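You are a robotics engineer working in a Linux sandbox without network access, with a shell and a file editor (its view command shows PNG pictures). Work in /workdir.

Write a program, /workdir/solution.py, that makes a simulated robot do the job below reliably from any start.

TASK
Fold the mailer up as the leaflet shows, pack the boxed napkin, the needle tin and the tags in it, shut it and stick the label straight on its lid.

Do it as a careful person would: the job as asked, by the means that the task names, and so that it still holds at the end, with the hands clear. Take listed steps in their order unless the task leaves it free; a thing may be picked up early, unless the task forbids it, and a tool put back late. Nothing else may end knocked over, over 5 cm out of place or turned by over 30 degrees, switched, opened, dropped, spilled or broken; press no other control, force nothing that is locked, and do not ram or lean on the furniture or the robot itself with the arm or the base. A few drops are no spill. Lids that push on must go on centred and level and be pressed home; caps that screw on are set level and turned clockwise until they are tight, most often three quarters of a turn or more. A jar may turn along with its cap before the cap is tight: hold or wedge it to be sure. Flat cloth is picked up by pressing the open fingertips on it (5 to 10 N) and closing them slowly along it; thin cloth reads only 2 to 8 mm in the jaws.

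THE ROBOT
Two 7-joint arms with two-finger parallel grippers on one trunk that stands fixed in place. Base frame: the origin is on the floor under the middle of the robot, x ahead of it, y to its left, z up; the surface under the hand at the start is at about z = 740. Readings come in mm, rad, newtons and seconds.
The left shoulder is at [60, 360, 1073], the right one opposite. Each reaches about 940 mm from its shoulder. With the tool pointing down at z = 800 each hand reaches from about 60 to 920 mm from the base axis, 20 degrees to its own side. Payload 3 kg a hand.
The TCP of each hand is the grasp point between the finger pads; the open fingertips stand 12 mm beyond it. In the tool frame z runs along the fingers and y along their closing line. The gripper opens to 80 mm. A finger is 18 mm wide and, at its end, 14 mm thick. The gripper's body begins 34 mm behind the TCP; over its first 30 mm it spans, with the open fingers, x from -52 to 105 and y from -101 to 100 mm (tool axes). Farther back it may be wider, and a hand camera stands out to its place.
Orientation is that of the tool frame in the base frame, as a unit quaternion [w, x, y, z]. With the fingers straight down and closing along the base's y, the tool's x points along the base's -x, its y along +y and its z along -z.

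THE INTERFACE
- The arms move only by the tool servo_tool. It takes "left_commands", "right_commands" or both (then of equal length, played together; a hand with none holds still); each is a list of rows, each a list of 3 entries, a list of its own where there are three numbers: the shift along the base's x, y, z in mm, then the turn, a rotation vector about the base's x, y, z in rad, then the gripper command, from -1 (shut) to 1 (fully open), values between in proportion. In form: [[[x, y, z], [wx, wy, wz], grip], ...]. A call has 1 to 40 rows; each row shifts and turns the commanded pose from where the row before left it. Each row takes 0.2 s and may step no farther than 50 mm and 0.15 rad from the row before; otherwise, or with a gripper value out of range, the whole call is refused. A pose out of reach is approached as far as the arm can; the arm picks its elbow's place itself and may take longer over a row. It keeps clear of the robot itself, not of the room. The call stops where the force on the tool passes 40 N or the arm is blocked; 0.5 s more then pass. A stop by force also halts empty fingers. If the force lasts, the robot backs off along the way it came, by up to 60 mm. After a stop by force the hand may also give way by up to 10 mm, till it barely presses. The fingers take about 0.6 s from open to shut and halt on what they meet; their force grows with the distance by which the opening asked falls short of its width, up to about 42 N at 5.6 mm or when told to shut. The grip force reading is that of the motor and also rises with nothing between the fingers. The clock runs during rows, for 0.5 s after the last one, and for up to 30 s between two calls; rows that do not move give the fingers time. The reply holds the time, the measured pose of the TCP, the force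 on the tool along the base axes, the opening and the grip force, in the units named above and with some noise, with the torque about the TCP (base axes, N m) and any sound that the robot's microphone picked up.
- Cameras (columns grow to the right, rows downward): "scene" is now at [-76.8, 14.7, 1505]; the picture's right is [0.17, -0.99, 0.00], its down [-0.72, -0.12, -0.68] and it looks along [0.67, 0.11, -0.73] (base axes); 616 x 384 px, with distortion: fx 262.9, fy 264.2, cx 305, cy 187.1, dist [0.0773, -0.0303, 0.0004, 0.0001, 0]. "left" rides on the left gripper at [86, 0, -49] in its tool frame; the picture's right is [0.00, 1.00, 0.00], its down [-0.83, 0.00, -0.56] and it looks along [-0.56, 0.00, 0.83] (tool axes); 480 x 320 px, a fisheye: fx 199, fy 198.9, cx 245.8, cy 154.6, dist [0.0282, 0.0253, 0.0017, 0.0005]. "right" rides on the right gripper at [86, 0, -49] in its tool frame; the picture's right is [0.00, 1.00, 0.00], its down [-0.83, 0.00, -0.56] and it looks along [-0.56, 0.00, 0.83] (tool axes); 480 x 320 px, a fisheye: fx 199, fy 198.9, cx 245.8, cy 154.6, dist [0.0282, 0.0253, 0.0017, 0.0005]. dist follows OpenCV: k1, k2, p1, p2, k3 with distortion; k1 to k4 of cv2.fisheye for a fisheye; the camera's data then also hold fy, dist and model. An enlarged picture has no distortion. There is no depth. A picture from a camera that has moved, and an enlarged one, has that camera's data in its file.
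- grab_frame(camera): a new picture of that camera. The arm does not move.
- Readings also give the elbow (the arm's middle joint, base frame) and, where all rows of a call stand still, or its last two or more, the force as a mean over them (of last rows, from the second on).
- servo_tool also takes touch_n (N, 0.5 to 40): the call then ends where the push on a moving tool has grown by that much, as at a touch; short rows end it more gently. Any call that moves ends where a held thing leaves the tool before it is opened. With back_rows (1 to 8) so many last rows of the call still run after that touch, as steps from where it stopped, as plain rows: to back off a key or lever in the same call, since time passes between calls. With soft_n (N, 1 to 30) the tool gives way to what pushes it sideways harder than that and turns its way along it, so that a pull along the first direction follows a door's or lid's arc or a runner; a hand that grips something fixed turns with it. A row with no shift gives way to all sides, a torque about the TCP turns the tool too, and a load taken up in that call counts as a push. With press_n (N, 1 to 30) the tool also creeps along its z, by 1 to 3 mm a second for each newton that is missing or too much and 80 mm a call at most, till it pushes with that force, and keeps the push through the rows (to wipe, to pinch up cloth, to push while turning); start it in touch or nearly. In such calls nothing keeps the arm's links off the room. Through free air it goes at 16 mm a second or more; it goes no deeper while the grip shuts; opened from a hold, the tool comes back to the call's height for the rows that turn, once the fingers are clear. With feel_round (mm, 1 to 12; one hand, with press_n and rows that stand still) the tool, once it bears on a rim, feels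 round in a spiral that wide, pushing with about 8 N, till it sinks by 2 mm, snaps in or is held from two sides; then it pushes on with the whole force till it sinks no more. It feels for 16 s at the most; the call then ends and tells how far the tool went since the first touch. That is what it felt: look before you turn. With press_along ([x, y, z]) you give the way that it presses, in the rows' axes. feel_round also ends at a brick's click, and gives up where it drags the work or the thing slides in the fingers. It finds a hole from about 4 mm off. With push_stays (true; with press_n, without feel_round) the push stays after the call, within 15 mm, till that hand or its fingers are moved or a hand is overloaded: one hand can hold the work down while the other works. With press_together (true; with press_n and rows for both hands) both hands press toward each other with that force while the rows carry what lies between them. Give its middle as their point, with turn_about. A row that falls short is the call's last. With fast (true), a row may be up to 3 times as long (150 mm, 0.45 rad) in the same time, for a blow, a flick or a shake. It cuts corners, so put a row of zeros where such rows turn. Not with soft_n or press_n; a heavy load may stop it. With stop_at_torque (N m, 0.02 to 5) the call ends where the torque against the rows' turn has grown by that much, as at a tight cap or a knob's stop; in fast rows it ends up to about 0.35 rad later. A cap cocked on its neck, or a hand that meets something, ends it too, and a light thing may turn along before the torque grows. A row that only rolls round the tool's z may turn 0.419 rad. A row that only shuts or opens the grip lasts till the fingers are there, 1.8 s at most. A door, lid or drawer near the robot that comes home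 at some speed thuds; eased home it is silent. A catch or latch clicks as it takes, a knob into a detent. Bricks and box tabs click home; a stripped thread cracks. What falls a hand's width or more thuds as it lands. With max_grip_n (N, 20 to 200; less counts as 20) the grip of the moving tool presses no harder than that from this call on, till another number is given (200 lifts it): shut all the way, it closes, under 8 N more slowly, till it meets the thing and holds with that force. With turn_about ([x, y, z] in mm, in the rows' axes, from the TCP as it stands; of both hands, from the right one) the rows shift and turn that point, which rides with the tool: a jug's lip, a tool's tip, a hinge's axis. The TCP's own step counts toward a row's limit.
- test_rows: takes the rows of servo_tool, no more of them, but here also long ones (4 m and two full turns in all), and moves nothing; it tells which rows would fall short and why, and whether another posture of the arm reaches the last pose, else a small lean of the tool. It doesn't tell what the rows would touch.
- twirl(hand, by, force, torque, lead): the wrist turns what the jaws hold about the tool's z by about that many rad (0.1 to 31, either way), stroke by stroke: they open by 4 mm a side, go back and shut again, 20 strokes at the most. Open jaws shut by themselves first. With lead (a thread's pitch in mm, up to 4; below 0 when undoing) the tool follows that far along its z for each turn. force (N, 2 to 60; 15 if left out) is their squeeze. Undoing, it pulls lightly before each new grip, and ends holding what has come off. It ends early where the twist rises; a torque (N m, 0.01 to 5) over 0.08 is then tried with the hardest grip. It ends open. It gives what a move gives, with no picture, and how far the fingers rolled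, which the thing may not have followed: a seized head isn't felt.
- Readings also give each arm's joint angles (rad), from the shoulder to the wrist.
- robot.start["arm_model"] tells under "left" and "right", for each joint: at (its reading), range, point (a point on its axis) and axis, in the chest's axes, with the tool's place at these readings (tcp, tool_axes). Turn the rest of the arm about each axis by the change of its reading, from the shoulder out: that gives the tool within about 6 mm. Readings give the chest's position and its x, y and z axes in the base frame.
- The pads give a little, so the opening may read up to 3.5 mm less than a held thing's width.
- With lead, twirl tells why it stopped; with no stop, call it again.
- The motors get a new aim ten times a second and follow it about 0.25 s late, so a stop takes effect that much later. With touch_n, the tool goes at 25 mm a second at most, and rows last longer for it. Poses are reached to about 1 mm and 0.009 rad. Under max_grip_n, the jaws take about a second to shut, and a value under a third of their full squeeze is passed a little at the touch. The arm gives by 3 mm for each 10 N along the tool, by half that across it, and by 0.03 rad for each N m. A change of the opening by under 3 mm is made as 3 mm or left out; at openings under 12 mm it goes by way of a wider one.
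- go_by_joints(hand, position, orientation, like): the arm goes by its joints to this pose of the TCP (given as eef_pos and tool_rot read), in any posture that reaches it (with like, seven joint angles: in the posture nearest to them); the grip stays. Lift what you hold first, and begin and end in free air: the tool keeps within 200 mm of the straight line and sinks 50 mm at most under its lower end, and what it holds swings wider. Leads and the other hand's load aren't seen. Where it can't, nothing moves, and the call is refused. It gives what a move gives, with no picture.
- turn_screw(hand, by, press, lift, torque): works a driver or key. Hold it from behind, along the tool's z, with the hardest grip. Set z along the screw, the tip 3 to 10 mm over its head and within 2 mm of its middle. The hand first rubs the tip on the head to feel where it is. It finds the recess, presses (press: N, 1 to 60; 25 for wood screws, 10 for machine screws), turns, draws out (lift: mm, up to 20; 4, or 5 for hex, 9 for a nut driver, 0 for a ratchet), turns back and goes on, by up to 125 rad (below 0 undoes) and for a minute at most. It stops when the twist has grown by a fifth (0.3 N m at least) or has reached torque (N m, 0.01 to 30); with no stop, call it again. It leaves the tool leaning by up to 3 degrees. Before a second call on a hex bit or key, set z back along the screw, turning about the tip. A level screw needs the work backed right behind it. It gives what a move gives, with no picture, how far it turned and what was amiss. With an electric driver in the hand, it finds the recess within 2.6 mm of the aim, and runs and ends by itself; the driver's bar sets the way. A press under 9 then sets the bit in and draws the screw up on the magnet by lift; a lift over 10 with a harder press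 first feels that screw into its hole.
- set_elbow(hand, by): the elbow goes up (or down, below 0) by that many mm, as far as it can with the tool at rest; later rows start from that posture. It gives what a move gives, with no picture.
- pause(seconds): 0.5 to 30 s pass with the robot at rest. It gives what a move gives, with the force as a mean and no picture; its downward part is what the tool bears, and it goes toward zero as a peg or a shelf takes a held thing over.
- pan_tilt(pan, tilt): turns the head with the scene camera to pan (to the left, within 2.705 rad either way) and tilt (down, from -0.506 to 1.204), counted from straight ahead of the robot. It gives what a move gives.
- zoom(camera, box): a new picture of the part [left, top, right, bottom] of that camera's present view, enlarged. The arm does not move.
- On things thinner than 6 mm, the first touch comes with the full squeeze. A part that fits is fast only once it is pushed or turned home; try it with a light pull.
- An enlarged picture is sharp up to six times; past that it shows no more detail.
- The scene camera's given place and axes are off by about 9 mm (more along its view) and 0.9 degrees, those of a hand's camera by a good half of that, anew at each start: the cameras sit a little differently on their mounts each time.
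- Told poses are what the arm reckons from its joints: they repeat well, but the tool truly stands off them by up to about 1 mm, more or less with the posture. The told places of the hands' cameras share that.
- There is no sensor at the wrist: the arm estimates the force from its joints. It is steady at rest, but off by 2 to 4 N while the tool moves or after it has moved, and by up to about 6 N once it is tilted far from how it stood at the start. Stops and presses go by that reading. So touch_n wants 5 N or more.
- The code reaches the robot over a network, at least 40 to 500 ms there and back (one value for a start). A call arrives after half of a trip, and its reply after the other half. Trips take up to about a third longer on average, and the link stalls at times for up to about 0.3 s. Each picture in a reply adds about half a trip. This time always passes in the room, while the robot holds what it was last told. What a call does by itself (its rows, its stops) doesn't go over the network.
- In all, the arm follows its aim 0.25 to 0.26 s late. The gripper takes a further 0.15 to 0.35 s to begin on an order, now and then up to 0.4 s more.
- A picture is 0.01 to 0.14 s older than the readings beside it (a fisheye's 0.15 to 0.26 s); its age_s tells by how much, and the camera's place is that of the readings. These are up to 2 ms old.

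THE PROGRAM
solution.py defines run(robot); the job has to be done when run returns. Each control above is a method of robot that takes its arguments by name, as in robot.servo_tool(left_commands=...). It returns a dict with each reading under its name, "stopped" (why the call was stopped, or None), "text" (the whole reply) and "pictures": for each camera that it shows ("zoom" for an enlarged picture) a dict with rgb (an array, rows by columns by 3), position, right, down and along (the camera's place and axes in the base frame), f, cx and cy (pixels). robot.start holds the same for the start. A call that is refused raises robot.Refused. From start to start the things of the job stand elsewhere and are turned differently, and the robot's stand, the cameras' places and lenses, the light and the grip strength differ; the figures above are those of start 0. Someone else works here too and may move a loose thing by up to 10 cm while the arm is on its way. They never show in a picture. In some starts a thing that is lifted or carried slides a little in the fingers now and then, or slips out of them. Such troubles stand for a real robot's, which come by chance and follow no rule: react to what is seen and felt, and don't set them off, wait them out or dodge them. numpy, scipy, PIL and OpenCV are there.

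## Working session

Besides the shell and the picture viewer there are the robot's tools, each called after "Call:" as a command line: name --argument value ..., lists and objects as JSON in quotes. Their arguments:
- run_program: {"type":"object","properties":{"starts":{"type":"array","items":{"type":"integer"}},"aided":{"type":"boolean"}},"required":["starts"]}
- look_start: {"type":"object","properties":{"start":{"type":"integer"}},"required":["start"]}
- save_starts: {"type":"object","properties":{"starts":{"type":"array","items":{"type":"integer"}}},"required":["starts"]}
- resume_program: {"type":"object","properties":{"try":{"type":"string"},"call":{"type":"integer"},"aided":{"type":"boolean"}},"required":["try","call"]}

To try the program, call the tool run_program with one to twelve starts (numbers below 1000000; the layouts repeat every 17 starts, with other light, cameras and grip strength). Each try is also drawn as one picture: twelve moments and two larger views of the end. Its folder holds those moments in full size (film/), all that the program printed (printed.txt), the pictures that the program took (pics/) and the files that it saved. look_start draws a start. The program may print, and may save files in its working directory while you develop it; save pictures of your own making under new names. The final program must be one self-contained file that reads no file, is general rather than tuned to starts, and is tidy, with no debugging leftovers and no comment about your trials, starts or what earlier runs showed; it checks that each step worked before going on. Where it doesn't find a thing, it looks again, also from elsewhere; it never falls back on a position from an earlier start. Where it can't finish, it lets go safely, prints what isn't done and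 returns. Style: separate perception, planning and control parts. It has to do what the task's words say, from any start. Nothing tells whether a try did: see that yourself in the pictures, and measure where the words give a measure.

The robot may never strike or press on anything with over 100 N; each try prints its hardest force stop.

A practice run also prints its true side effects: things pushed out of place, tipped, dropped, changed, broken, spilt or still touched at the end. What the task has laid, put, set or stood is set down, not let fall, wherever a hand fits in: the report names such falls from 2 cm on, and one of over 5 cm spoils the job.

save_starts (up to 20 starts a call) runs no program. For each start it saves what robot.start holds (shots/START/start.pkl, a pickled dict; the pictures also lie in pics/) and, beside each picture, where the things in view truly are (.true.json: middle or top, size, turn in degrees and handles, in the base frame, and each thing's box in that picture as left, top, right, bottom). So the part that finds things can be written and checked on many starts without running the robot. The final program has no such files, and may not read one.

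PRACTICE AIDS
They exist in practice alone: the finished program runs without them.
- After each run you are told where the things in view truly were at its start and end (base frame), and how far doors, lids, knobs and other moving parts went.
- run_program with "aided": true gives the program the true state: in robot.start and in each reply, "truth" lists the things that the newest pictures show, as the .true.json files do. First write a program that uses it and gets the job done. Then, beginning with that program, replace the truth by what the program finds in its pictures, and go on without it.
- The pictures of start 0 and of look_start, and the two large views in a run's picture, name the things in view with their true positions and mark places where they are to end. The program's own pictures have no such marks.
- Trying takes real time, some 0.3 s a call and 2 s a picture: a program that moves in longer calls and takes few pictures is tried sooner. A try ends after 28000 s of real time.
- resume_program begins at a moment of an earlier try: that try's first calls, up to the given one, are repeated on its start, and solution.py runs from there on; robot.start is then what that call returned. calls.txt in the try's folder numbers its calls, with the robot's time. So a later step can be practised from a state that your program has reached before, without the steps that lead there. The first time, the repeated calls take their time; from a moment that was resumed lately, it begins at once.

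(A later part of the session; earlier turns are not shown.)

```bash
cd /workdir; cat src/p6_control.py; cat src/p5_planner.py
```

```text
# =============================================================================
# Control: moving the hands
# =============================================================================


class Motion:
    """Moves the hands through poses given in a work frame."""

    def __init__(self, robot):
        self.robot, self.state, self.frame = robot, robot.start, BASE
        self.arms = {hand: Arm(robot.start, hand) for hand in HANDS}
        self.aims = {hand: self.measured(hand).opened(min(80.0, self.width(hand))) for hand in HANDS}
        self.clicks = 0

    def call(self, control, **arguments):
        try:
            reply = getattr(self.robot, control)(**arguments)
        except self.robot.Refused as refusal:
            raise Trouble(f"{control} was refused: {refusal}") from None
        if "left_eef_pos" in reply:
            self.state = reply
        self.clicks += len(re.findall(r"heard:.*click", reply["text"]))
        return reply

    def measured(self, hand):
        w, x, y, z = self.state[hand + "_tool_rot"]
        return Pose(np.array(self.state[hand + "_eef_pos"], float), Rotation.from_quat([x, y, z, w]).as_matrix())

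    def width(self, hand):
        return self.state[hand + "_grip_width"]

    def joints(self, hand):
        return np.array(self.state[hand + "_joint angles"])

    def force(self, hand):
        return np.array(self.state[hand + "_ft_force"]) @ self.frame.axes

    def aim(self, hand):
        return self.frame.local(self.aims[hand])

    def lag(self, hand):
        """How far the hand is pushed off its aim."""
        return (self.measured(hand).position - self.aims[hand].position) @ self.frame.axes

    def where(self, hand, part=TIP):
        pose = self.frame.local(self.measured(hand))
        return pose.position + pose.axes @ part

    def pause(self, seconds):
        self.call("pause", seconds=seconds)

    def _restart(self, hands=HANDS):
        """After a stop, the rows go on from where the hands are."""
        for hand in hands:
            self.aims[hand] = self.measured(hand).opened(self.aims[hand].width)

    def _rows(self, goals, step, turn_step):
        """A pose for each row and hand, with the hands passing their goals in step."""
        rows = {hand: [self.aims[hand]] for hand in goals}
        for index in range(max(map(len, goals.values()))):
            legs = {}
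            for hand, poses in goals.items():
                start, end = rows[hand][-1], poses[min(index, len(poses) - 1)]
                legs[hand] = (start, end.position - start.position,
                              Rotation.from_matrix(end.axes @ start.axes.T).as_rotvec(),
                              0.0 if end.width is None else end.width - start.width)
            count = 1 + int(max(max(np.linalg.norm(shift) / step, np.linalg.norm(twist) / turn_step)
                                for _, shift, twist, _ in legs.values()) - 1e-6)
            for hand, (start, shift, twist, opening) in legs.items():
                rows[hand] += [Pose(start.position + share * shift, turn(np.degrees(twist), share) @ start.axes,
                                    start.width + share * opening) for share in np.arange(1, count + 1) / count]
        return {hand: poses[1:] for hand, poses in rows.items()}

    def _play(self, rows, **options):
        commands = {}
        for hand, poses in rows.items():
            commands[hand + "_commands"] = [
                [(end.position - start.position).tolist(),
                 Rotation.from_matrix(end.axes @ start.axes.T).as_rotvec().tolist(),
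                 float(np.clip(end.width / 40 - 1, -1, 1))] for start, end in zip([self.aims[hand]] + poses, poses)]
        reply = self.call("servo_tool", **commands, **options)
        self.aims.update({hand: poses[-1] for hand, poses in rows.items()})
        if reply["stopped"]:
            self._restart()
        return reply

    def go(self, moves, step=40.0, turn_step=0.14, slack=16.0):
        """Move each hand through its pose or poses, at up to step mm a row. A brief jolt is passed slowly."""
        rows = self._rows({hand: [self.frame.place(pose) for pose in (poses if isinstance(poses, list) else [poses])]
                           for hand, poses in moves.items()}, step, turn_step)
        done, retries = 0, 2
        while done < min(map(len, rows.values())):
            before = dict(self.aims)
            reply = self._play({hand: poses[done:done + 40] for hand, poses in rows.items()})
            if "out of reach" in reply["text"]:
                self._restart(moves)
                raise Trouble("a pose was out of reach")
            if not reply["stopped"]:
                done += 40
                continue
            row = re.search(r"stopped in row (\d+)", reply["text"])
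            done += max(0, int(row[1]) - 2) if row else 0
            before.update({hand: poses[done] for hand, poses in rows.items()})
            for hand in rows:
                self.aims[hand] = self.aims[hand].opened(before[hand].width)
            if not (retries and row) or "blocked" in reply["stopped"] or not self._creep(before, moves):
                raise Trouble(f"a move was stopped: {reply['stopped']}")
            retries -= 1
        if any(np.linalg.norm(self.lag(hand)) > slack for hand in moves):
            raise Trouble("a hand was held back")

    def _creep(self, poses, moving):
        """After a stop, ease the hands back to their poses, a holding hand first."""
        for hand in sorted(HANDS, key=lambda hand: hand in moving):
            if np.linalg.norm(poses[hand].position - self.aims[hand].position) < 25:
                if self._play({hand: self._rows({hand: [poses[hand]]}, 1.2, 0.14)[hand][:40]})["stopped"]:
                    return False
        return True

    def grip(self, hand, width):
        """Open or shut the fingers where they are, and wait for them."""
        self.go({hand: [self.aim(hand).opened(width)] * 4}, slack=np.inf)

    def rise(self, hands, height, step=25.0):
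        """Lift the hands straight up until no part of them is lower than the height."""
        lifts = {hand: height - hand_points(self.aim(hand))[:, 2].min() for hand in hands}
        moves = {hand: [self.aim(hand).raised(min(lift, 15)), self.aim(hand).raised(lift)]
                 for hand, lift in lifts.items() if lift > 2}
        if moves:
            self.go(moves, step=step)

    def swing(self, hand, pose, posture=None, splits=3):
        """Go to a pose in free air by the joints, in parts if there is no direct way."""
        arm, goal = self.arms[hand], self.frame.place(pose)
        x, y, z, w = Rotation.from_matrix(goal.axes).as_quat()
        like = arm.posture(goal) if posture is None else posture
        try:
            reply = self.call("go_by_joints", hand=hand, position=goal.position.tolist(), orientation=[w, x, y, z],
                              like=like.tolist())
        except Trouble:
            if not splits:
                raise
            middle = (like + self.joints(hand)) / 2
            halfway = arm.forward(middle)[0]
            halfway = halfway.raised(max(0, ((self.aims[hand].position + goal.position) / 2 - halfway.position)[2] + 20))
            self.swing(hand, self.frame.local(halfway), middle, splits - 1)
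            self.swing(hand, pose, like, splits - 1)
            return
        self.aims[hand] = goal.opened(self.aims[hand].width)
        if reply["stopped"]:
            self._restart()
            raise Trouble(f"a swing was stopped: {reply['stopped']}")


# =============================================================================
# Planning: where to work, and how to take things
# =============================================================================

class Planner:
    """Weighs poses by the arms' reach and by the room that the hands and the card have."""

    def __init__(self, arms, room, things):
        self.arms, self.room, self.things = arms, room, things

    def crowding(self, points, margin, blocks=None, radius=0.0):
        """0 for a set of points or balls that has the margin all round, and 1 where it touches."""
        gap = self.room.clearance(points).min(-1)
        for block in self.things.values() if blocks is None else blocks:
            gap = np.minimum(gap, block.distance(points).min(-1))
        return (np.maximum(margin + radius - gap, 0) / margin) ** 2

    def hand_cost(self, hand, pose, frames, margin=20.0, blocks=None):
        """What speaks against a pose, in each row of frames."""
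        points = to_base_all(frames, np.vstack([pose.position, pose.position + pose.axes.T, hand_points(pose)]))
        axes = np.swapaxes(points[:, 1:4] - points[:, :1], 1, 2)
        housing = self.arms[hand].upright(points[:, 0], axes).housing
        return (self.arms[hand].strain(points[:, 0], axes) + self.crowding(points[:, 4:], margin, blocks)
                + self.crowding(housing, margin, blocks, WRIST_RADIUS))

    def card_cost(self, frames, folds):
        """What speaks against the mailer lying in each row of frames."""
        rim = Mailer(folds).rim()
        middle = to_base_all(frames, [rim.mean(0)])[:, 0, 0]
        return self.crowding(to_base_all(frames, rim[::4]), 15.0) + (np.maximum(self.room.edge + 75 - middle, 0) / 25) ** 2

    def task_cost(self, task, frames, folds):
        cost = self.card_cost(frames, folds)
        cost += (np.maximum(self.room.edge + 22 - to_base_all(frames, task.borne)[..., 0].min(1), 0) / 20) ** 2
        return cost + sum(self.hand_cost(hand, pose, frames) for hand, pose in task.poses)

    def placement(self, task, folds, now):
        """Where the mailer is to lie for the task: now, if that is about as good as any place."""
        def cost(frames):
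            off = np.column_stack([frames[:, :2] - task.nominal[:2], wrap(frames[:, 2] - task.nominal.yaw)])
            way = sum(self.card_cost(np.array([now.toward(Frame(*frame), share) for frame in frames]), folds)
                      for share in (0.4, 0.7))
            return ((off / (70, 70, 14)) ** 2).sum(1) + 6 * self.task_cost(task, frames, folds) + way

        frames = task.nominal + grid(np.arange(-75, 126, 25), np.arange(-100, 126, 25), np.arange(-24, 25, 8))
        frames = frames[cost(frames).argmin()] + grid((-16, -8, 0, 8, 16), (-16, -8, 0, 8, 16), (-5, -2.5, 0, 2.5, 5))
        costs = cost(frames)
        return now if cost(np.array([now]))[0] < costs.min() + 0.7 else Frame(*frames[costs.argmin()])

    def cage(self, now, goal):
        """A pose for each hand, in opposite notches of the flat blank, that can take it to the goal."""
        way = np.array([now.toward(goal, share) for share in np.linspace(0, 1, 5)])
        options = []
        for diagonal in (-1, 1):
            chosen, total = {}, 0.0
            for hand, side in SIDES.items():
                away = unit(now.to_local(self.arms[hand].shoulder)[:2])
                poses = [(in_corner(side, side * diagonal, tool(spin, *(lean * away))), lean)
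                         for spin in (0, 90, 180, 270) for lean in (0, 12, 24)]
                costs = [self.hand_cost(hand, pose, way).max() + lean / 25 + 0.1 * self._twist(hand, pose, way)
                         for pose, lean in poses]
                chosen[hand], total = poses[np.argmin(costs)][0], total + min(costs)
            options.append((total, diagonal, chosen))
        return min(options)[2]

    def _twist(self, hand, pose, way):
        """How far the wrist is rolled from the middle of its range on a way; a jump over its stop counts heavily."""
        arm = self.arms[hand]
        rolls = np.array([arm.posture(Frame(*frame).place(pose))[6] for frame in way])
        return np.abs(rolls - arm.limits[6].mean()).max() + 100 * (np.ptp(rolls) > np.pi)

    def carrier(self, now, goal, handles):
        """The one of the handles (hand, pose) by which the mailer can best be slid to the goal."""
        way = np.array([now.toward(goal, share) for share in np.linspace(0, 1, 4)])
        return min(handles, key=lambda handle: self.hand_cost(*handle, way).max() + 0.05 * self._twist(*handle, way))

    def posture(self, hand, poses):
        """Joint angles for the first pose from which all can be reached in a row, and the least room on that way."""
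        arm, best = self.arms[hand], (None, -1.0)
        for elbow, twist, roll in itertools.product((0, -0.7, 0.7), (0, -1.6, 1.6), (-2.3, -0.8, 0.7)):
            way = [arm.posture(poses[0]) * (1, 1, 0, 1, 0, 1, 0) + (-elbow, 0, elbow, 0, twist, 0, roll)]
            for pose in poses:
                if way[-1] is not None:
                    way.append(arm.solve(pose, way[-1]))
            if way[-1] is not None:
                joints = np.concatenate([arm.forward(angles)[1][3:] for angles in way[1:]])
                room = min(*map(arm.room, way[1:]), (self.room.clearance(joints).min() - 70) / 150)
                best = max(best, (way[1], room), key=lambda option: option[1])
        return best

    def label_grip(self):
        """The slant at which the right hand can best take the label."""
        label = self.things["label"].frame

        def merit(grip):
            poses = [label.place(pose) for pose in grip.taking()]
            crowding = self.crowding(hand_points(poses[1])[None], 30.0, [])[0]
            return min(self.posture("right", poses)[1], 0.4) - crowding - abs(grip.slant) / 300 - 0.1 * (grip.slant > 15)

        return max((LabelGrip(slant, slant / 4.5) for slant in (0, -15, 15, -30, 30, -45, 45, -55)), key=merit)


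class Picker:
    """Plans how the right hand gets an item into the box."""

    def __init__(self, planner, name, box):
        self.planner, self.box, self.item = planner, box, planner.things[name]
        self.blocks = [block for other, block in planner.things.items() if other not in (name, "board")] + [open_box(box)]
        self.grips = grips(self.item, (0, -10, 10, -20, 20))

    def _hand_cost(self, pose, frames):
        return 4 * self.planner.hand_cost("right", pose, frames, 14.0, self.blocks)

    def _grip_costs(self, frames):
        return np.array([self._hand_cost(grip.around(), frames) + abs(grip.offset) / 200 + 0.2 * (grip.span > self.item.width)
                         for grip in self.grips])

    def _way_costs(self, ways):
        """What speaks against sliding the item through each series of frames, and taking it up at its end."""
        rim = rim_samples(self.item._replace(frame=BASE).corners()[[0, 2, 6, 4], :2], 10.0)[0]
        swept = to_base_all(ways.reshape(-1, 3), np.column_stack([rim, np.ones(len(rim))])).reshape(len(ways), -1, 3)
        blocks = [block for block in self.blocks if block.bottom < self.item.top] + [self.planner.things["board"]] * (self.item.bottom < 1)
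        board = self.planner.things["board"]
        tipped = (board.distance(to_base_all(ways[:, -1], [(0, 0, 0)]))[:, 0] > -5.9) & (board.distance(swept[:, -len(rim):]).min(1) < 0)
        return (self._grip_costs(ways[:, -1]).min(0) + 0.3 * tipped + np.linalg.norm(ways[:, -1, :2] - self.item.frame[:2], axis=1) / 400
                + 4 * self.planner.crowding(swept, 6.0, blocks) + 5 * (ways[:, -1, 0] < self.planner.room.edge + 60))

    @staticmethod
    def _ways(start, shifts):
        return np.array([[start.moved(*(share * shift[:2])) for share in (0.1, 0.4, 0.7, 1)] for shift in shifts])

    def grip(self):
        """The best upright grip where the item lies, and what speaks against it."""
        costs = self._grip_costs([self.item.frame])[:, 0]
        return self.grips[costs.argmin()], costs.min()

    def _pushes(self):
        for heading, distance in itertools.product((0, 90, 180, 270), (25, 50, 70, 85, 110)):
            way = self._ways(self.item.frame, [rz(heading) @ (distance, 0, 0)])
            cost = self._way_costs(way)[0]
            for spin, along, across in itertools.product((0, 180), (0, -15), (0, -12, 12, -24, 24)):
                poses = pushing(self.item, heading, distance, spin, along, across)
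                yield Shift(cost + max(self._hand_cost(pose, [self.item.frame])[0] for pose in poses)
                            + (abs(along) + abs(across)) / 100, *poses, False, Frame(*way[0, -1]))

    def _drags(self):
        """A leaning hand reaches farther, and one that is set askew keeps clear of more; the item turns to fit it."""
        frame = self.item.frame
        shifts = [rz(heading) @ (distance, 0, 0) for heading in range(0, 360, 15) for distance in (40, 70, 100, 135, 170, 210)]
        for offset, skew in itertools.product((-48, 48) if self.item.length > 80 else (0,), (-20, 0, 20)):
            start = frame.moved(offset, 0, skew).moved(-offset, 0)
            ways = self._ways(start, shifts)
            way_costs = self._way_costs(ways) + abs(skew) / 60 + 0.3
            for grip in grips(self.item, [offset], (0, -15, 15, -30, 30, -40, 40)):
                pose = grip.around(30 if skew else 20)
                floor = 5.0 * (hand_points(pose)[FINGER_POINTS:, 2].min() < self.item.top)
                moving = self._hand_cost(grip.around(0), ways.reshape(-1, 3)).reshape(len(ways), -1).max(1)
                costs = way_costs + abs(grip.lean) / 100 + floor + np.maximum(self._hand_cost(pose, [start]), moving)
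                goal = Frame(*ways[costs.argmin(), -1])
                yield Shift(costs.min(), frame.local(start.place(pose)), frame.local(goal.place(pose)), True, goal)

    def shift(self):
        """The push or drag that best frees the item."""
        return min(itertools.chain(self._pushes(), self._drags()), key=lambda shift: shift.cost)

    def turned(self, grip):
        """Is it easier on the wrist to turn the item round on its way into the box?"""
        arm = self.planner.arms["right"]
        roll = arm.posture(self.item.frame.place(grip.around()))[6]
        poses = [self.box.place(grip.in_box(0, turned)) for turned in (False, True)]
        return bool(np.argmin([abs(arm.posture(pose)[6] - roll) + 5 * arm.strain(*pose[:2]) for pose in poses]))
```

```bash
cd /workdir; cat src/p8_rest.py
```

```text
class Packing:
    """Stacks the items in the open box."""

    def __init__(self, bench):
        self.bench, self.motion = bench, bench.motion
        self.grip, self.pose, self.carried = None, None, set()

    def place_box(self):
        self.bench.find_label()
        self.bench.bring(box_task(self.bench.planner.label_grip()))

    def _descend(self, name, pose):
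        """Bring the right hand down to a pose at an item, unless that has moved."""
        bench, motion = self.bench, self.motion
        bench.hover({"right": pose}, bench.things[name].frame)
        if bench.still_there(name):
            motion.go({"right": pose.raised(28)}, step=25)
            if bench.still_there(name, refine=False):
                motion.go({"right": [pose.raised(24), pose]}, step=8)
                return True
        return False

    def _shift(self, name, shift):
        bench, motion = self.bench, self.motion
        if not self._descend(name, shift.start):
            return
        if shift.gripped:
            item = resting(bench.things[name]._replace(frame=shift.goal), bench.things["board"])
            sink = bench.things[name].bottom - item.bottom
            motion.grip("right", 0)
            motion.go({"right": [pose.opened(0).raised(4 + max(-sink, 0)) for pose in (shift.start, shift.end)]},
                      step=12)
            motion.go({"right": shift.end.opened(0).raised(1 - sink)}, step=3)
            motion.grip("right", motion.width("right") + 14)
        else:
            motion.go({"right": shift.end}, step=6)
            motion.go({"right": shift.end.shifted(*6 * unit(shift.start.position - shift.end.position))})
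        bench.things[name] = bench.things[name]._replace(frame=shift.goal)

    def _holding(self):
        return abs(self.motion.width("right") - self.grip.span) < 6

    def _take(self, name):
        """Grip an item, after moving it to a better spot if need be."""
        bench = self.bench
        for _ in range(7):
            if not bench.search(name):
                raise Trouble(f"the {name} cannot be found")
            picker = Picker(bench.planner, name, bench.mailer)
            grip, cost = picker.grip()
            shift = picker.shift() if cost > 0.8 else None
            if shift and shift.cost < cost:
                self._shift(name, shift)
            elif self._descend(name, grip.around()):
                self.motion.grip("right", 0)
                self.grip, self.pose = grip, grip.in_box(list(ITEMS).index(name), picker.turned(grip))
                if not self._holding():
                    raise Trouble(f"the fingers missed the {name}")
                bench.pick()
                self.carried.add(name)
                return
        raise Trouble(f"the {name} cannot be got at")

    def _centred(self, name):
        """The pose that sets a long item down in the middle of the box, by how it shows in the fingers."""
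        bottom = self.motion.where("right")[2] - self.grip.DEPTH
        expected = Block(self.bench.mailer, *ITEMS[name], bottom, bottom + ITEM_HEIGHT)
        block, score = find_block(self.bench.eyes.views("right"), name, expected, span=25, turns=15)
        if score < FOUND or block.frame.offset(expected.frame, 60) < 6:
            return self.pose
        return block.frame.local(expected.frame.place(self.pose))

    def _set_in(self, name):
        bench, motion, long = self.bench, self.motion, self.grip.item.length > 80
        bench.approach({"right": self.pose}, 80 - hand_points(self.pose)[:, 2].min())
        pose = self._centred(name) if long else self.pose
        motion.go({"right": [pose.raised(54), pose.raised(10)]}, step=10)
        motion.go({"right": pose}, step=3)
        if not self._holding():
            raise Trouble(f"the {name} has left the fingers")
        motion.grip("right", self.grip.span + (4.5 if long else 8))
        bench.source = None
        if long:
            motion.grip("right", self.grip.span - 12)

    def _in_box(self, name):
        """Does the item show at its place on the stack?"""
        bench = self.bench
        bench.hover({"right": touching((0, 0, TRAVEL_HEIGHT), self.pose.axes)})
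        bottom = Mailer.CARD + list(ITEMS).index(name) * ITEM_HEIGHT
        expected = Block(bench.mailer, *ITEMS[name], bottom, bottom + ITEM_HEIGHT)
        return find_block(bench.eyes.views("right"), name, expected, span=18, turns=25)[1] > FOUND

    def _stow(self, name):
        """An item that was let go or lost on the way is packed if it shows in the box, or nowhere outside it."""
        bench = self.bench
        if bench.source and not self._holding():
            bench.source = None
        if bench.source or name not in self.carried or not self._in_box(name) and bench.search(name):
            if not bench.source:
                self._take(name)
            try:
                self._set_in(name)
            finally:
                below = Frame(*self.motion.measured("right").position[:2], 0.0)
                bench.things[name] = bench.things[name]._replace(frame=below)
            if not self._in_box(name):
                raise Trouble(f"the {name} does not show in the box")
        del bench.things[name]

    def napkin(self):
        self._stow("boxed napkin")

    def needle_tin(self):
        self._stow("needle tin")

    def tags(self):
        self._stow("tags")


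class Finishing:
    """Shuts the box and labels it."""

    def __init__(self, bench):
        self.bench, self.motion, self.grip = bench, bench.motion, None

    def lid(self):
        """Fold the lid over once, to tire its crease, and then steer the tuck flap in behind the front wall."""
        bench, motion = self.bench, self.motion
        bench.bring(box_task(bench.planner.label_grip()))
        bench.approach({"left": LID_LIFTING[0], "right": WALL_HOLD}, 10)
        bench.bear_down("right", WALL_HOLD)
        motion.go({"left": LID_LIFTING}, step=4)
        motion.go({"left": LID_FOLDING}, step=9)
        motion.go({"left": LID_RETURN}, step=12)
        motion.go({"left": LID_TUCKING}, step=3)
        motion.go({"left": [on_lid(112), on_lid(72)]}, step=3)
        motion.go({"left": on_lid(63)}, step=1)
        motion.pause(3)
        motion.go({"left": on_lid(83)}, step=2)
        motion.rise(["left"], 110, step=10)
        bench.folds.update({"lid": 90, "left wing": 90, "right wing": 90})
        bench.hover({"left": touching((-190, 0, TRAVEL_HEIGHT), tool(-90))})
        if bench.likeliest(bench.eyes.views("left"), "lid", (90, 65, 40, 10, -88)) != 90:
            raise Trouble("the lid has not stayed shut")
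        bench.folds["tuck"] = 90
        bench.fixed.update(("lid", "tuck", "left wing", "right wing"))
        bench.see("left")

    def _swing(self, poses):
        """Take the right hand to the first pose, in a posture from which it can reach them all."""
        posture, _ = self.bench.planner.posture("right", [self.motion.frame.place(pose) for pose in poses])
        if posture is None:
            raise Trouble("the arm cannot hold the label that way")
        self.motion.swing("right", poses[0], posture)

    def _take_label(self):
        bench, motion = self.bench, self.motion
        bench.find_label()
        grip, label = bench.planner.label_grip(), bench.things["label"].frame
        bench.hover({"right": touching((0, 0, TRAVEL_HEIGHT), tool(-90 - label.yaw), 36)}, label)
        if not bench.still_there("label"):
            raise Trouble("the label has moved")
        motion.rise(["right"], 220)
        self._swing(grip.taking())
        motion.go({"right": grip.taking()[:2]}, step=20)
        motion.go({"right": grip.taking()[2]}, step=5)
        motion.go({"right": [grip.at_feeder(0, 6, width) for width in (30, 24, 18, 12, 6, 0, 0, 0, 0)]})
        motion.go({"right": grip.at_feeder(4, 25)}, step=3)
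        bench.pick()
        motion.go({"right": [grip.at_feeder(10, 50), grip.at_feeder(10, 70)]}, step=5)
        motion.go({"right": grip.taking()[3]}, step=15)
        self.grip = grip

    def _line_up(self):
        """Hold the label over its place, and see with the left hand how it sits in the fingers."""
        bench, motion = self.bench, self.motion
        motion.frame = bench.mailer
        motion.rise(["right"], 160)
        self._swing(self.grip.laying())
        motion.go({"right": self.grip.held(20)}, step=15)
        motion.swing("left", LABEL_WATCH)
        for _ in range(3):
            offset = bench.see(*HANDS)
            motion.go({"right": self.grip.held(20), "left": LABEL_WATCH}, step=10)
            if offset < 8:
                break
        middle, axes = self.grip.held_plane(20)
        view = bench.eyes.views("left")[0].onto(bench.mailer.to_base(middle), bench.mailer.axes @ axes)
        label, score = find_block([view], "label", Block(BASE, LABEL_WIDTH, LABEL_LENGTH, 0, 0), span=15, turns=25)
        if score < FOUND:
            bench.source = None
            raise Trouble("the label is not in the fingers")
        if abs(label.frame.yaw) > 1.5 or np.hypot(*label.frame[:2]) > 4:
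            self.grip = self.grip.slipped(label.frame)

    def lay_label(self):
        bench, motion = self.bench, self.motion
        if not bench.source:
            self._take_label()
        self._line_up()
        grip = self.grip
        waiting = grip.pin(20).drawn_back(90)
        motion.swing("left", waiting)
        motion.go({"right": [grip.held(20), *grip.landing()]}, step=3)
        motion.go({"left": grip.pin(8)}, step=15)
        motion.go({"left": grip.pin(-4)}, step=1.5)
        motion.go({"right": [grip.loosed(width) for width in (6, 12, 12, 12)]})
        bench.source = None
        motion.go({"right": grip.loosed(12, 33)}, step=2)
        motion.go({"left": [grip.pin(10), waiting]}, step=10)
        motion.go({"right": grip.loosed(12, 55).raised(90)}, step=10)

    def _see_label(self):
        """Where the label lies on the lid."""
        expected = Block(self.bench.mailer.moved(*LABEL_PLACE[:2]), LABEL_WIDTH, LABEL_LENGTH, LID_TOP - 2, LID_TOP - 2)
        label, score = find_block(self.bench.eyes.views("left"), "label", expected, span=30, turns=30)
        if score < FOUND:
            raise Trouble("the label does not show on the lid")
        return label.frame

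    def press_label(self):
        bench, motion = self.bench, self.motion
        bench.approach({"left": touching(LABEL_PLACE + (0, 28, 0), tool(), 0.0)}, 35)
        motion.frame = self._see_label()
        motion.go({"left": dabs()[0]}, step=10)
        motion.go({"left": dabs()}, step=2)
        motion.rise(["left"], 130)
        if abs(self._see_label().yaw - bench.mailer.yaw) > 5:
            print("The label is not straight.")
```

```bash
cd /workdir; cat src/p4_moves.py
```

```text
# =============================================================================
# Planning: the ways of the hands round the card, in the mailer's frame
# =============================================================================

SIDES = {"left": -1, "right": 1}
OTHER = {"left": "right", "right": "left"}


class Task(NamedTuple):
    """A piece of work: where the mailer best lies for it, the hands' key poses and the spots that need the table."""

    nominal: Frame
    poses: list
    borne: list = ()


def between(points, count):
    """Evenly spaced points along each leg of a polyline, without its start."""
    points = np.array(points, float)
    return [a + (b - a) * k / count for a, b in zip(points, points[1:]) for k in range(1, count + 1)]


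class Flap:
    """Fingertip poses round a flap that lies flat, by the angle to which it is lifted about its crease."""

    def __init__(self, crease, heading, length, width):
        self.crease, self.axes = np.array([*crease, 0.0]), rz(heading + 90)
        self.heading, self.length, self.width = heading, length, width
        self.outward = -self.axes[:, 1]

    def pose(self, inward, height, lean, part=(-FINGER_HALF, 0, TIP[2])):
        return touching(self.crease + self.axes @ (0, inward, height), self.axes @ tool(0, 0, -lean), self.width, part)

    def shifted(self, inward):
        return Flap((self.crease - inward * self.outward)[:2], self.heading, self.length, self.width)

    def _edge(self, angle):
        return -self.length * cos(angle) - 1.5 * sin(angle), 1.5 - 1.5 * cos(angle) + self.length * sin(angle)

    def at_edge(self, angle, push, height):
        """The fingertips' side against the flap's edge."""
        inward, up = self._edge(angle)
        return self.pose(inward + push, up + height, -1.5)

    def stroke(self, top, push, height):
        """Up to an angle. The push along the flap keeps its crease on the table."""
        return [self.at_edge(angle, push * np.interp(angle, (0, 25, 38, 50), (1, 1.25, 1.15, 0.7)), height)
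                for angle in np.linspace(0, top, top // 4)[1:]]

    def off_edge(self, angle):
        return self.pose(-(self.length + 8) * cos(angle), (self.length + 8) * sin(angle), -1.5)

    def under(self, angle, lean, push):
        """The fingers reaching down past the edge, which slides on them."""
        inward, up = self._edge(angle)
        return self.pose(inward + push + 18 * sin(lean), max(up - 18 * cos(lean), 1 + 17.4 * sin(lean)), lean)

    def on_face(self, angle, radius, lean):
        """The fingertips against the flap's outer face."""
        off = 1.5 + FINGER_HALF * abs(sin(angle + lean))
        return self.pose(-radius * cos(angle) - off * sin(angle), 1.5 + radius * sin(angle) - off * cos(angle), lean, TIP)


class Crease(NamedTuple):
    """How one hand folds a flap past its place, so that it springs back to rest, while the other holds the card."""

    panel: str
    hand: str
    flap: Flap
    hold: Pose
    end: float
    rest: float
    radius: float
    leans: tuple

    def ready(self):
        return {self.hand: self.flap.at_edge(0, -9, 0), OTHER[self.hand]: self.hold}

    def sweep(self):
        return [self.flap.under(angle, self.leans[0], push) for angle, push in [(20, -6)] + [(a, 0.5) for a in range(20, 77, 5)]]

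    def over(self):
        return [self.flap.on_face(angle, np.interp(angle, (80, 130), (self.flap.length - 18, self.radius)),
                                  np.interp(angle, (80, 125), self.leans))
                for angle in np.linspace(80, self.end, int((self.end - 80) / 7) + 2)]

    def pressed(self, beyond, depth):
        return self.flap.on_face(self.end + beyond, self.radius, self.leans[1]).raised(-depth)

    def release(self):
        return [self.flap.on_face(angle, self.radius + 2, self.leans[1])
                for angle in np.linspace(self.end - 20, self.rest - 18, 5)]

    def task(self, nominal):
        poses = [(self.hand, pose) for pose in (self.ready()[self.hand], self.sweep()[-1], self.over()[-1])]
        spots = [pose.position + pose.axes @ (0, side * (pose.width / 2 + 7), 12)
                 for pose in self.ready().values() for side in (-1, 1)]
        return Task(nominal, poses + [(OTHER[self.hand], self.hold)], spots)


def holding(x, y, axes, width):
    return standing((x, y, Mailer.CARD), axes, width)


CREASES = {crease.panel: crease for crease in (
    Crease("left inner", "left", Flap((-158, 0), 180, 65.5, 44), holding(55, 0, tool(90, 25), 50), 170, 90, 42, (0, 0)),
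    Crease("right inner", "right", Flap((158, 0), 0, 65.5, 44), holding(-15, 0, tool(-90, -8), 50), 170, 90, 42, (0, 20)),
    Crease("right wing", "right", Flap((77, 175), 0, 56.4, 2), holding(-45, 175, tool(-90, -25), 40), 170, 95, 38, (0, 25)),
    Crease("left wing", "left", Flap((-77, 175), 180, 56.4, 2), holding(45, 175, tool(90, 25), 2), 170, 95, 38, (0, 25)),
    Crease("tuck", "left", Flap((0, 216.4), 90, 60, 44), holding(0, 138, tool(0, 0, -25), 50), 122, 67, 40, (22, 25)),
    Crease("front", "right", Flap((0, -51.5), -90, 65, 44), holding(0, 38, tool(-180, 0, 25), 50), 150, 88, 46, (22, 28)))}
FRONT_STOP = Flap((-25, -51.5), -90, 65, 44)


def in_corner(sx, sy, axes, slack=3.0):
    """Shut fingers on the table in the notch between an ear and an outer wall of the flat blank."""
    face = grid(np.linspace(-FINGER_HALF, FINGER_HALF, 5), np.linspace(-14, 14, 5), [TIP[2]]) @ axes.T
    floor = face[:, 2].min()
    extent = (face[face[:, 2] < floor + 2, :2] * (sx, sy)).min(0)
    return Pose(np.array([*((np.array([132.4, 52.5]) + slack - extent) * (sx, sy)), -floor]), axes, 0.0)


def on_inner_wall(hand, lean=0.0, width=0.0):
    """A pinch on the upright inner wall of the hand's side, while the outer wall lies flat."""
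    side = SIDES[hand]
    return touching((side * (159.5 + 34.5 * sin(lean)), 0, 1.5 + 34.5 * cos(lean) - lean / 3), tool(0, side * lean), width)


def handles(folds):
    """The hands and open poses by which the mailer can be held, as far as it is folded."""
    if folds.get("left outer"):
        return [(hand, touching((0, -51.5, 53), tool(spin), 24.0)) for hand in HANDS for spin in (-90, 90)]
    return [(hand, on_inner_wall(hand, width=50.0)) for hand in HANDS if folds.get(hand + " inner")]


def on_wing(back, lid, x=-77.0, height=22.0, width=0.0, spin=-180):
    """A pinch on a folded wing, which steers the lid and the back wall by their angles."""
    hinge = np.array([x, 51.5 + 65 * cos(back), 1.5 + 65 * sin(back)])
    return Pose(hinge + rx(back + lid) @ (0, 50, height), rx(back + lid) @ tool(spin), width)


def wing_path(*angles):
    return [on_wing(back, lid) for back, lid in between(angles, 6)]


class Ear:
    """One finger wipes an ear of an upright wall inward, and then presses it onto that wall."""

    RADIUS = 32.0

    def __init__(self, hand, end):
        self.sx, self.sy = SIDES[hand], 1 if end == "back" else -1
        self.panel, self.wall, self.wall_rest = f"{hand} {end} ear", end, 69 if end == "back" else 76
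        self.width = 62.0 if end == "back" else 32.0
        self.crease = np.array([self.sx * 85, self.sy * 51.5, 0])

    def _point(self, angle, radius, off):
        """The finger rises as the ear crosses the tab's slot, and lifts it so that it does not catch there."""
        height = np.interp(angle, (55, 115, 176), (32, 45, 38))
        return self.crease + (self.sx, self.sy, 0) * (rz(-angle) @ (radius, off, 0)) + (0, 0, height)

    def wipe(self, angle, off=1.5, width=None):
        width = width or (self.width if self.sy > 0 else np.interp(angle, (60, 90), (16, self.width)))
        return touching(self._point(angle, self.RADIUS, off - width / 2), tool(self.sx * self.sy * (90 - angle)), width)

    def press(self, angle):
        radius = self.RADIUS - np.interp(angle, (90, 130, 172), (FINGER_HALF, 4, 2))
        point = self._point(angle, radius, 1.5) - (self.sx * self.width / 2, self.sy * FINGER_HALF, 0)
        return touching(point, tool(), self.width)

    def ready(self):
        return self.wipe(0, 50, 76)

    def close_in(self):
        return [self.wipe(0, off, max(width, self.width)) for off, width in ((42, 68), (34, 62), (26, 46), (18, 32))] \
            + [self.wipe(0, 10), self.wipe(0)]

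    def quarter(self):
        return [self.wipe(angle) for angle in range(10, 91, 10)]

    def over(self):
        return [self.press(90)] + [self.press(angle) for angle in range(90, 180, 8)] + [self.press(176).shifted(y=self.sy * 7)]

    def release(self):
        return [self.press(angle) for angle in range(170, 89, -20)]


class Side:
    """Raising an outer wall, rolling its inner wall in over the ears and pressing the tab home."""

    def __init__(self, hand):
        self.side = SIDES[hand]

    def lift(self, angle, lean, width=0.0, reach=36.0):
        """A pinch on the inner wall, with the outer wall at the angle."""
        x, z = 88.2 + 72.1 * cos(angle) - reach * sin(lean), 1.5 + 72.1 * sin(angle) + reach * cos(lean)
        return touching((self.side * x, 22, z), tool(0, -self.side * lean), width)

    def outer_finger(self, x, z, width, lean=0.0):
        return touching((self.side * x, 6, z), tool(0, self.side * lean), width, (0, -self.side * width / 2, TIP[2]))

    def palm(self, z, lean, width):
        return touching((self.side * 84, 6, z), tool(0, self.side * lean), width, (0, 0, -34))

    def front_hold(self, angle=91.0, width=0.0):
        """The other hand's pinch on the front wall."""
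        tilt = rx(90 - angle)
        return touching((0, -51.5, 1.5) + tilt @ (-self.side * 48, 0, 44.5), tilt @ tool(self.side * 90, -self.side * 34), width)

    def raising(self):
        return [self.lift(angle, min(0, (40 - angle) * 0.6)) for angle in range(8, 89, 8)]

    def _inner_finger(self, x, z):
        return self.outer_finger(x + FINGER_THICK + 62, z, 62)

    def behind(self):
        return [self._inner_finger(165, 140), self._inner_finger(165, 98)]

    def rolling(self):
        return [self._inner_finger(x, z) for x, z in ((110, 100), (60, 100), (42, 92), (32, 78))]

    def straddling(self):
        return [self.outer_finger(31 + FINGER_THICK + width, z, width) for z, width in ((60, 62), (50, 52), (40, 46), (29, 45))]

    def regaining(self):
        """Straddling a wall that has been rolled in before and has sprung back."""
        return [self.outer_finger(*way) for way in ((200, 120, 62, 35), (200, 38, 62, 35), (91, 45, 62, 35),
                                                    (91, 42, 56, 18), (90, 29, 45, 2))]

    def squeezing(self):
        return [self.outer_finger(90, 29, width, 2) for width in (45, 40, 35, 30, 25, 20, 15, 15)]


def round_lid(angle, radius, edge, lean=0.0):
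    """A corner of the shut fingers about the lid's hinge: angle 0 is straight back, edge 1 the corner toward the back."""
    return touching((0, 51.5 + radius * cos(angle), 66.5 + radius * sin(angle)), tool(-90, 0, lean), 0.0,
                    (0, FINGER_THICK * edge, TIP[2]))


def on_lid(z):
    """The hand's flank on the lid's front, with the fingers before the box."""
    return touching((0, -56, z), tool(-90, 0, -2), 0.0, (0, 25, -34))


LID_LIFTING = [round_lid(angle, radius, -1) for angle, radius in ((16, 150), (18, 125), (23, 106))]
LID_FOLDING = [round_lid(angle, np.interp(angle, (23, 90, 140), (106, 104, 103)), np.interp(angle, (75, 125), (-1, 1)))
               for angle in np.linspace(23, 160, 22)[1:]]
LID_RETURN = [round_lid(angle, 105, 1) for angle in (150, 135, 120, 105)] + [round_lid(105, 150, 1)]
LID_TUCKING = [round_lid(angle, radius, 1, lean) for angle, radius, lean in (
    (112, 150, 0), (116, 120, 0), (122, 100, 0), (128, 90, 0), (140, 90, 0), (150, 90, 0), (160, 90, -5),
    (170, 90, -10), (177, 91, -10), (178, 106, -6))]
WALL_HOLD = touching((89.7, 0, 68), tool(90, 35), 66.0, (-1, 0, TIP[2]))


class Grip(NamedTuple):
    """A way to take an item, in its own frame: where along it, the hand's spin, and its lean about the closing line."""

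    item: Block
    offset: float
    spin: float
    lean: float = 0.0

    DEPTH = 6.0

    @property
    def span(self):
        return self.item.width if self.spin % 180 else self.item.length

    def at(self, height, width):
        return touching((self.offset, 0, height + FINGER_HALF * abs(sin(self.lean)) / 2), tool(self.spin) @ ry(self.lean), width)

    def around(self, room=20.0):
        return self.at(max(self.item.bottom + self.DEPTH, BOARD_TOP + 2.5), self.span + room)

    def in_box(self, level, turned):
        """Over the stack of items. The hand's body has to stay above the walls."""
        grip = self._replace(offset=-self.offset, spin=self.spin + 180) if turned else self
        return grip.at(max(24, Mailer.CARD + level * ITEM_HEIGHT + self.DEPTH + 1), 0.0)


def grips(item, offsets, leans=(0,)):
    if item.length > 80:
        return [Grip(item, *way) for way in itertools.product(offsets, (-90, 90), leans)]
    return [Grip(item, 0, *way) for way in itertools.product((-90, 90, 0, 180), leans)]


class Shift(NamedTuple):
    """A way to move an item to a better spot: the hand's first and last pose in its frame, and whether it grips."""

    cost: float
    start: Pose
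    end: Pose
    gripped: bool
    goal: Frame


def pushing(item, heading, distance, spin, lean_along, lean_across):
    """Shut fingers behind an item, and where they have pushed it by the distance."""
    behind = (item.width if heading % 180 else item.length) / 2 + FINGER_THICK
    axes = rz(heading) @ tool(spin, lean_along, lean_across)
    height = BOARD_TOP + 2.5 + np.abs(axes[2, :2]) @ (FINGER_HALF, FINGER_THICK)
    return [touching(rz(heading) @ (x - behind, 0, height), axes, 0.0) for x in (-10, distance)]


LABEL_PLACE = np.array([20.0, 1.5, LID_TOP])
LABEL_WATCH = touching(LABEL_PLACE + (0, 105, 175), tool(90, -30, 15), 0.0, CAMERA)


class LabelGrip(NamedTuple):
    """A nearly level hand that pinches a label's free end and bends it upward.

    The hand comes askew by the slant, and the middle of its pads is at x and y on the label.
    """

    slant: float
    x: float
    y: float = -30.0

    @property
    def slope(self):
        return np.interp(abs(self.slant), (0, 25, 45, 60), (30, 33, 40, 46))

    @property
    def hang(self):
        return self.slope + 7 * cos(self.slope)

    def _at(self, point, width):
        axes = max((rx(-self.slope) @ rz(self.slant) @ tool(spin, 0, -90) for spin in (90, -90)),
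                   key=lambda axes: axes[2, 0])
        return touching(point + np.array([self.x, 0, 0]), axes, width, (0, 0, 5))

    def at_feeder(self, y, z, width=0.0):
        return self._at((0, self.y + y, FEEDER_TOP + z), width)

    def taking(self):
        return [self.at_feeder(*way) for way in ((-40, 130, 36), (-35, 4, 36), (0, 3, 36), (10, 130))]

    def _round_far_edge(self, angle, chord):
        return LABEL_PLACE + (0, LABEL_LENGTH / 2 - 1, 0) + rx(-angle) @ (0, chord * (self.y - LABEL_LENGTH / 2), 0)

    def held(self, height):
        """The pose with the label's far edge at the height over its place."""
        return self._at(self._round_far_edge(self.hang, 1.0), 0.0).raised(height)

    def held_plane(self, height):
        """The middle and the axes of the label in that pose."""
        axes = rx(-self.hang)
        return self._round_far_edge(self.hang, 1.0) + (0, 0, height) - self.y * axes[:, 1], axes

    def landing(self):
        """The pads circle the far edge, so that the label settles on the lid from there."""
        return [self._at(self._round_far_edge(angle, chord), 0.0)
                for angle, chord in zip(np.linspace(self.hang, 19, 5), np.linspace(1, 0.95, 5))]

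    def loosed(self, width, back=0.0):
        """The last pose of the landing, with the upper finger raised."""
        return self.landing()[-1].opened(width).shifted(*rx(-self.slope) @ (0, 0, width / 2) - (0, back, 0))

    def laying(self):
        return [self.held(110), self.landing()[-1], self.loosed(12, 55)]

    def slipped(self, label):
        """The grip, given the frame in which the label shows in its plane."""
        x, y, _ = label.to_local(BASE.to_base((self.x, self.y, 0)))
        return LabelGrip(self.slant - label.yaw, x, y)

    def pin(self, z):
        """The other hand's fingertips on the label's far end."""
        return standing(LABEL_PLACE + (0, 28, z), rz(self.slant) @ tool(0, 0, 38))


def dabs():
    """Presses all over the label, in its own frame. The lid gives a little toward its front."""
    return [touching((x, y, LID_TOP + z), tool(), 0.0) for y in (30, 15, 0, -15, -30) for x in (-12, 12)
            for z in (3, y / 25 - 6, y / 25 - 6, y / 25 - 6, 3)]


def crease_task(nominal, *panels):
    tasks = [CREASES[panel].task(nominal) for panel in panels]
    return Task(nominal, sum((task.poses for task in tasks), []), sum((task.borne for task in tasks), []))


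def back_task():
    front = CREASES["front"].task(Frame(500, 220, -35))
    wing = [("left", on_wing(*angles)) for angles in ((0, 0), (65, -72), (160, -145))]
    return front._replace(poses=front.poses + wing + [("right", FRONT_STOP.pose(-14, 12, 30))])


def ears_task(hand):
    poses = [(hand, pose) for ear in (Ear(hand, "back"), Ear(hand, "front"))
             for pose in (ear.ready(), ear.wipe(90), ear.press(176))]
    nominal = Frame(500, 215, -65) if hand == "right" else Frame(500, 230, -105)
    return Task(nominal, poses + [(OTHER[hand], on_inner_wall(OTHER[hand], 12))], [(0, 0, 0)])


def side_task(hand):
    side = Side(hand)
    poses = [(hand, pose) for pose in (side.lift(0, 0, 50), side.raising()[-1], side.behind()[-1], side.palm(55, -5, 8))]
    return Task(Frame(530, 210, -90), poses + [(OTHER[hand], side.front_hold(82, 50))], grid((-88, 88), (-35,), (0,)))


def box_task(label_grip):
    """Packing, shutting and labelling. The box is turned so that the hand with the label can come to it."""
    poses = [("left", pose) for pose in (LID_LIFTING[0], LID_TUCKING[-2], on_lid(63), label_grip.pin(0))]
    poses += [("right", WALL_HOLD), ("right", touching((20, 0, 24), tool(90), 55))]
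    yaw = -90 + np.clip(label_grip.slant, -30, 15) - label_grip.slant
    return Task(Frame(540, 200, yaw), poses, grid((-88, 88), (-45,), (0,)))
```

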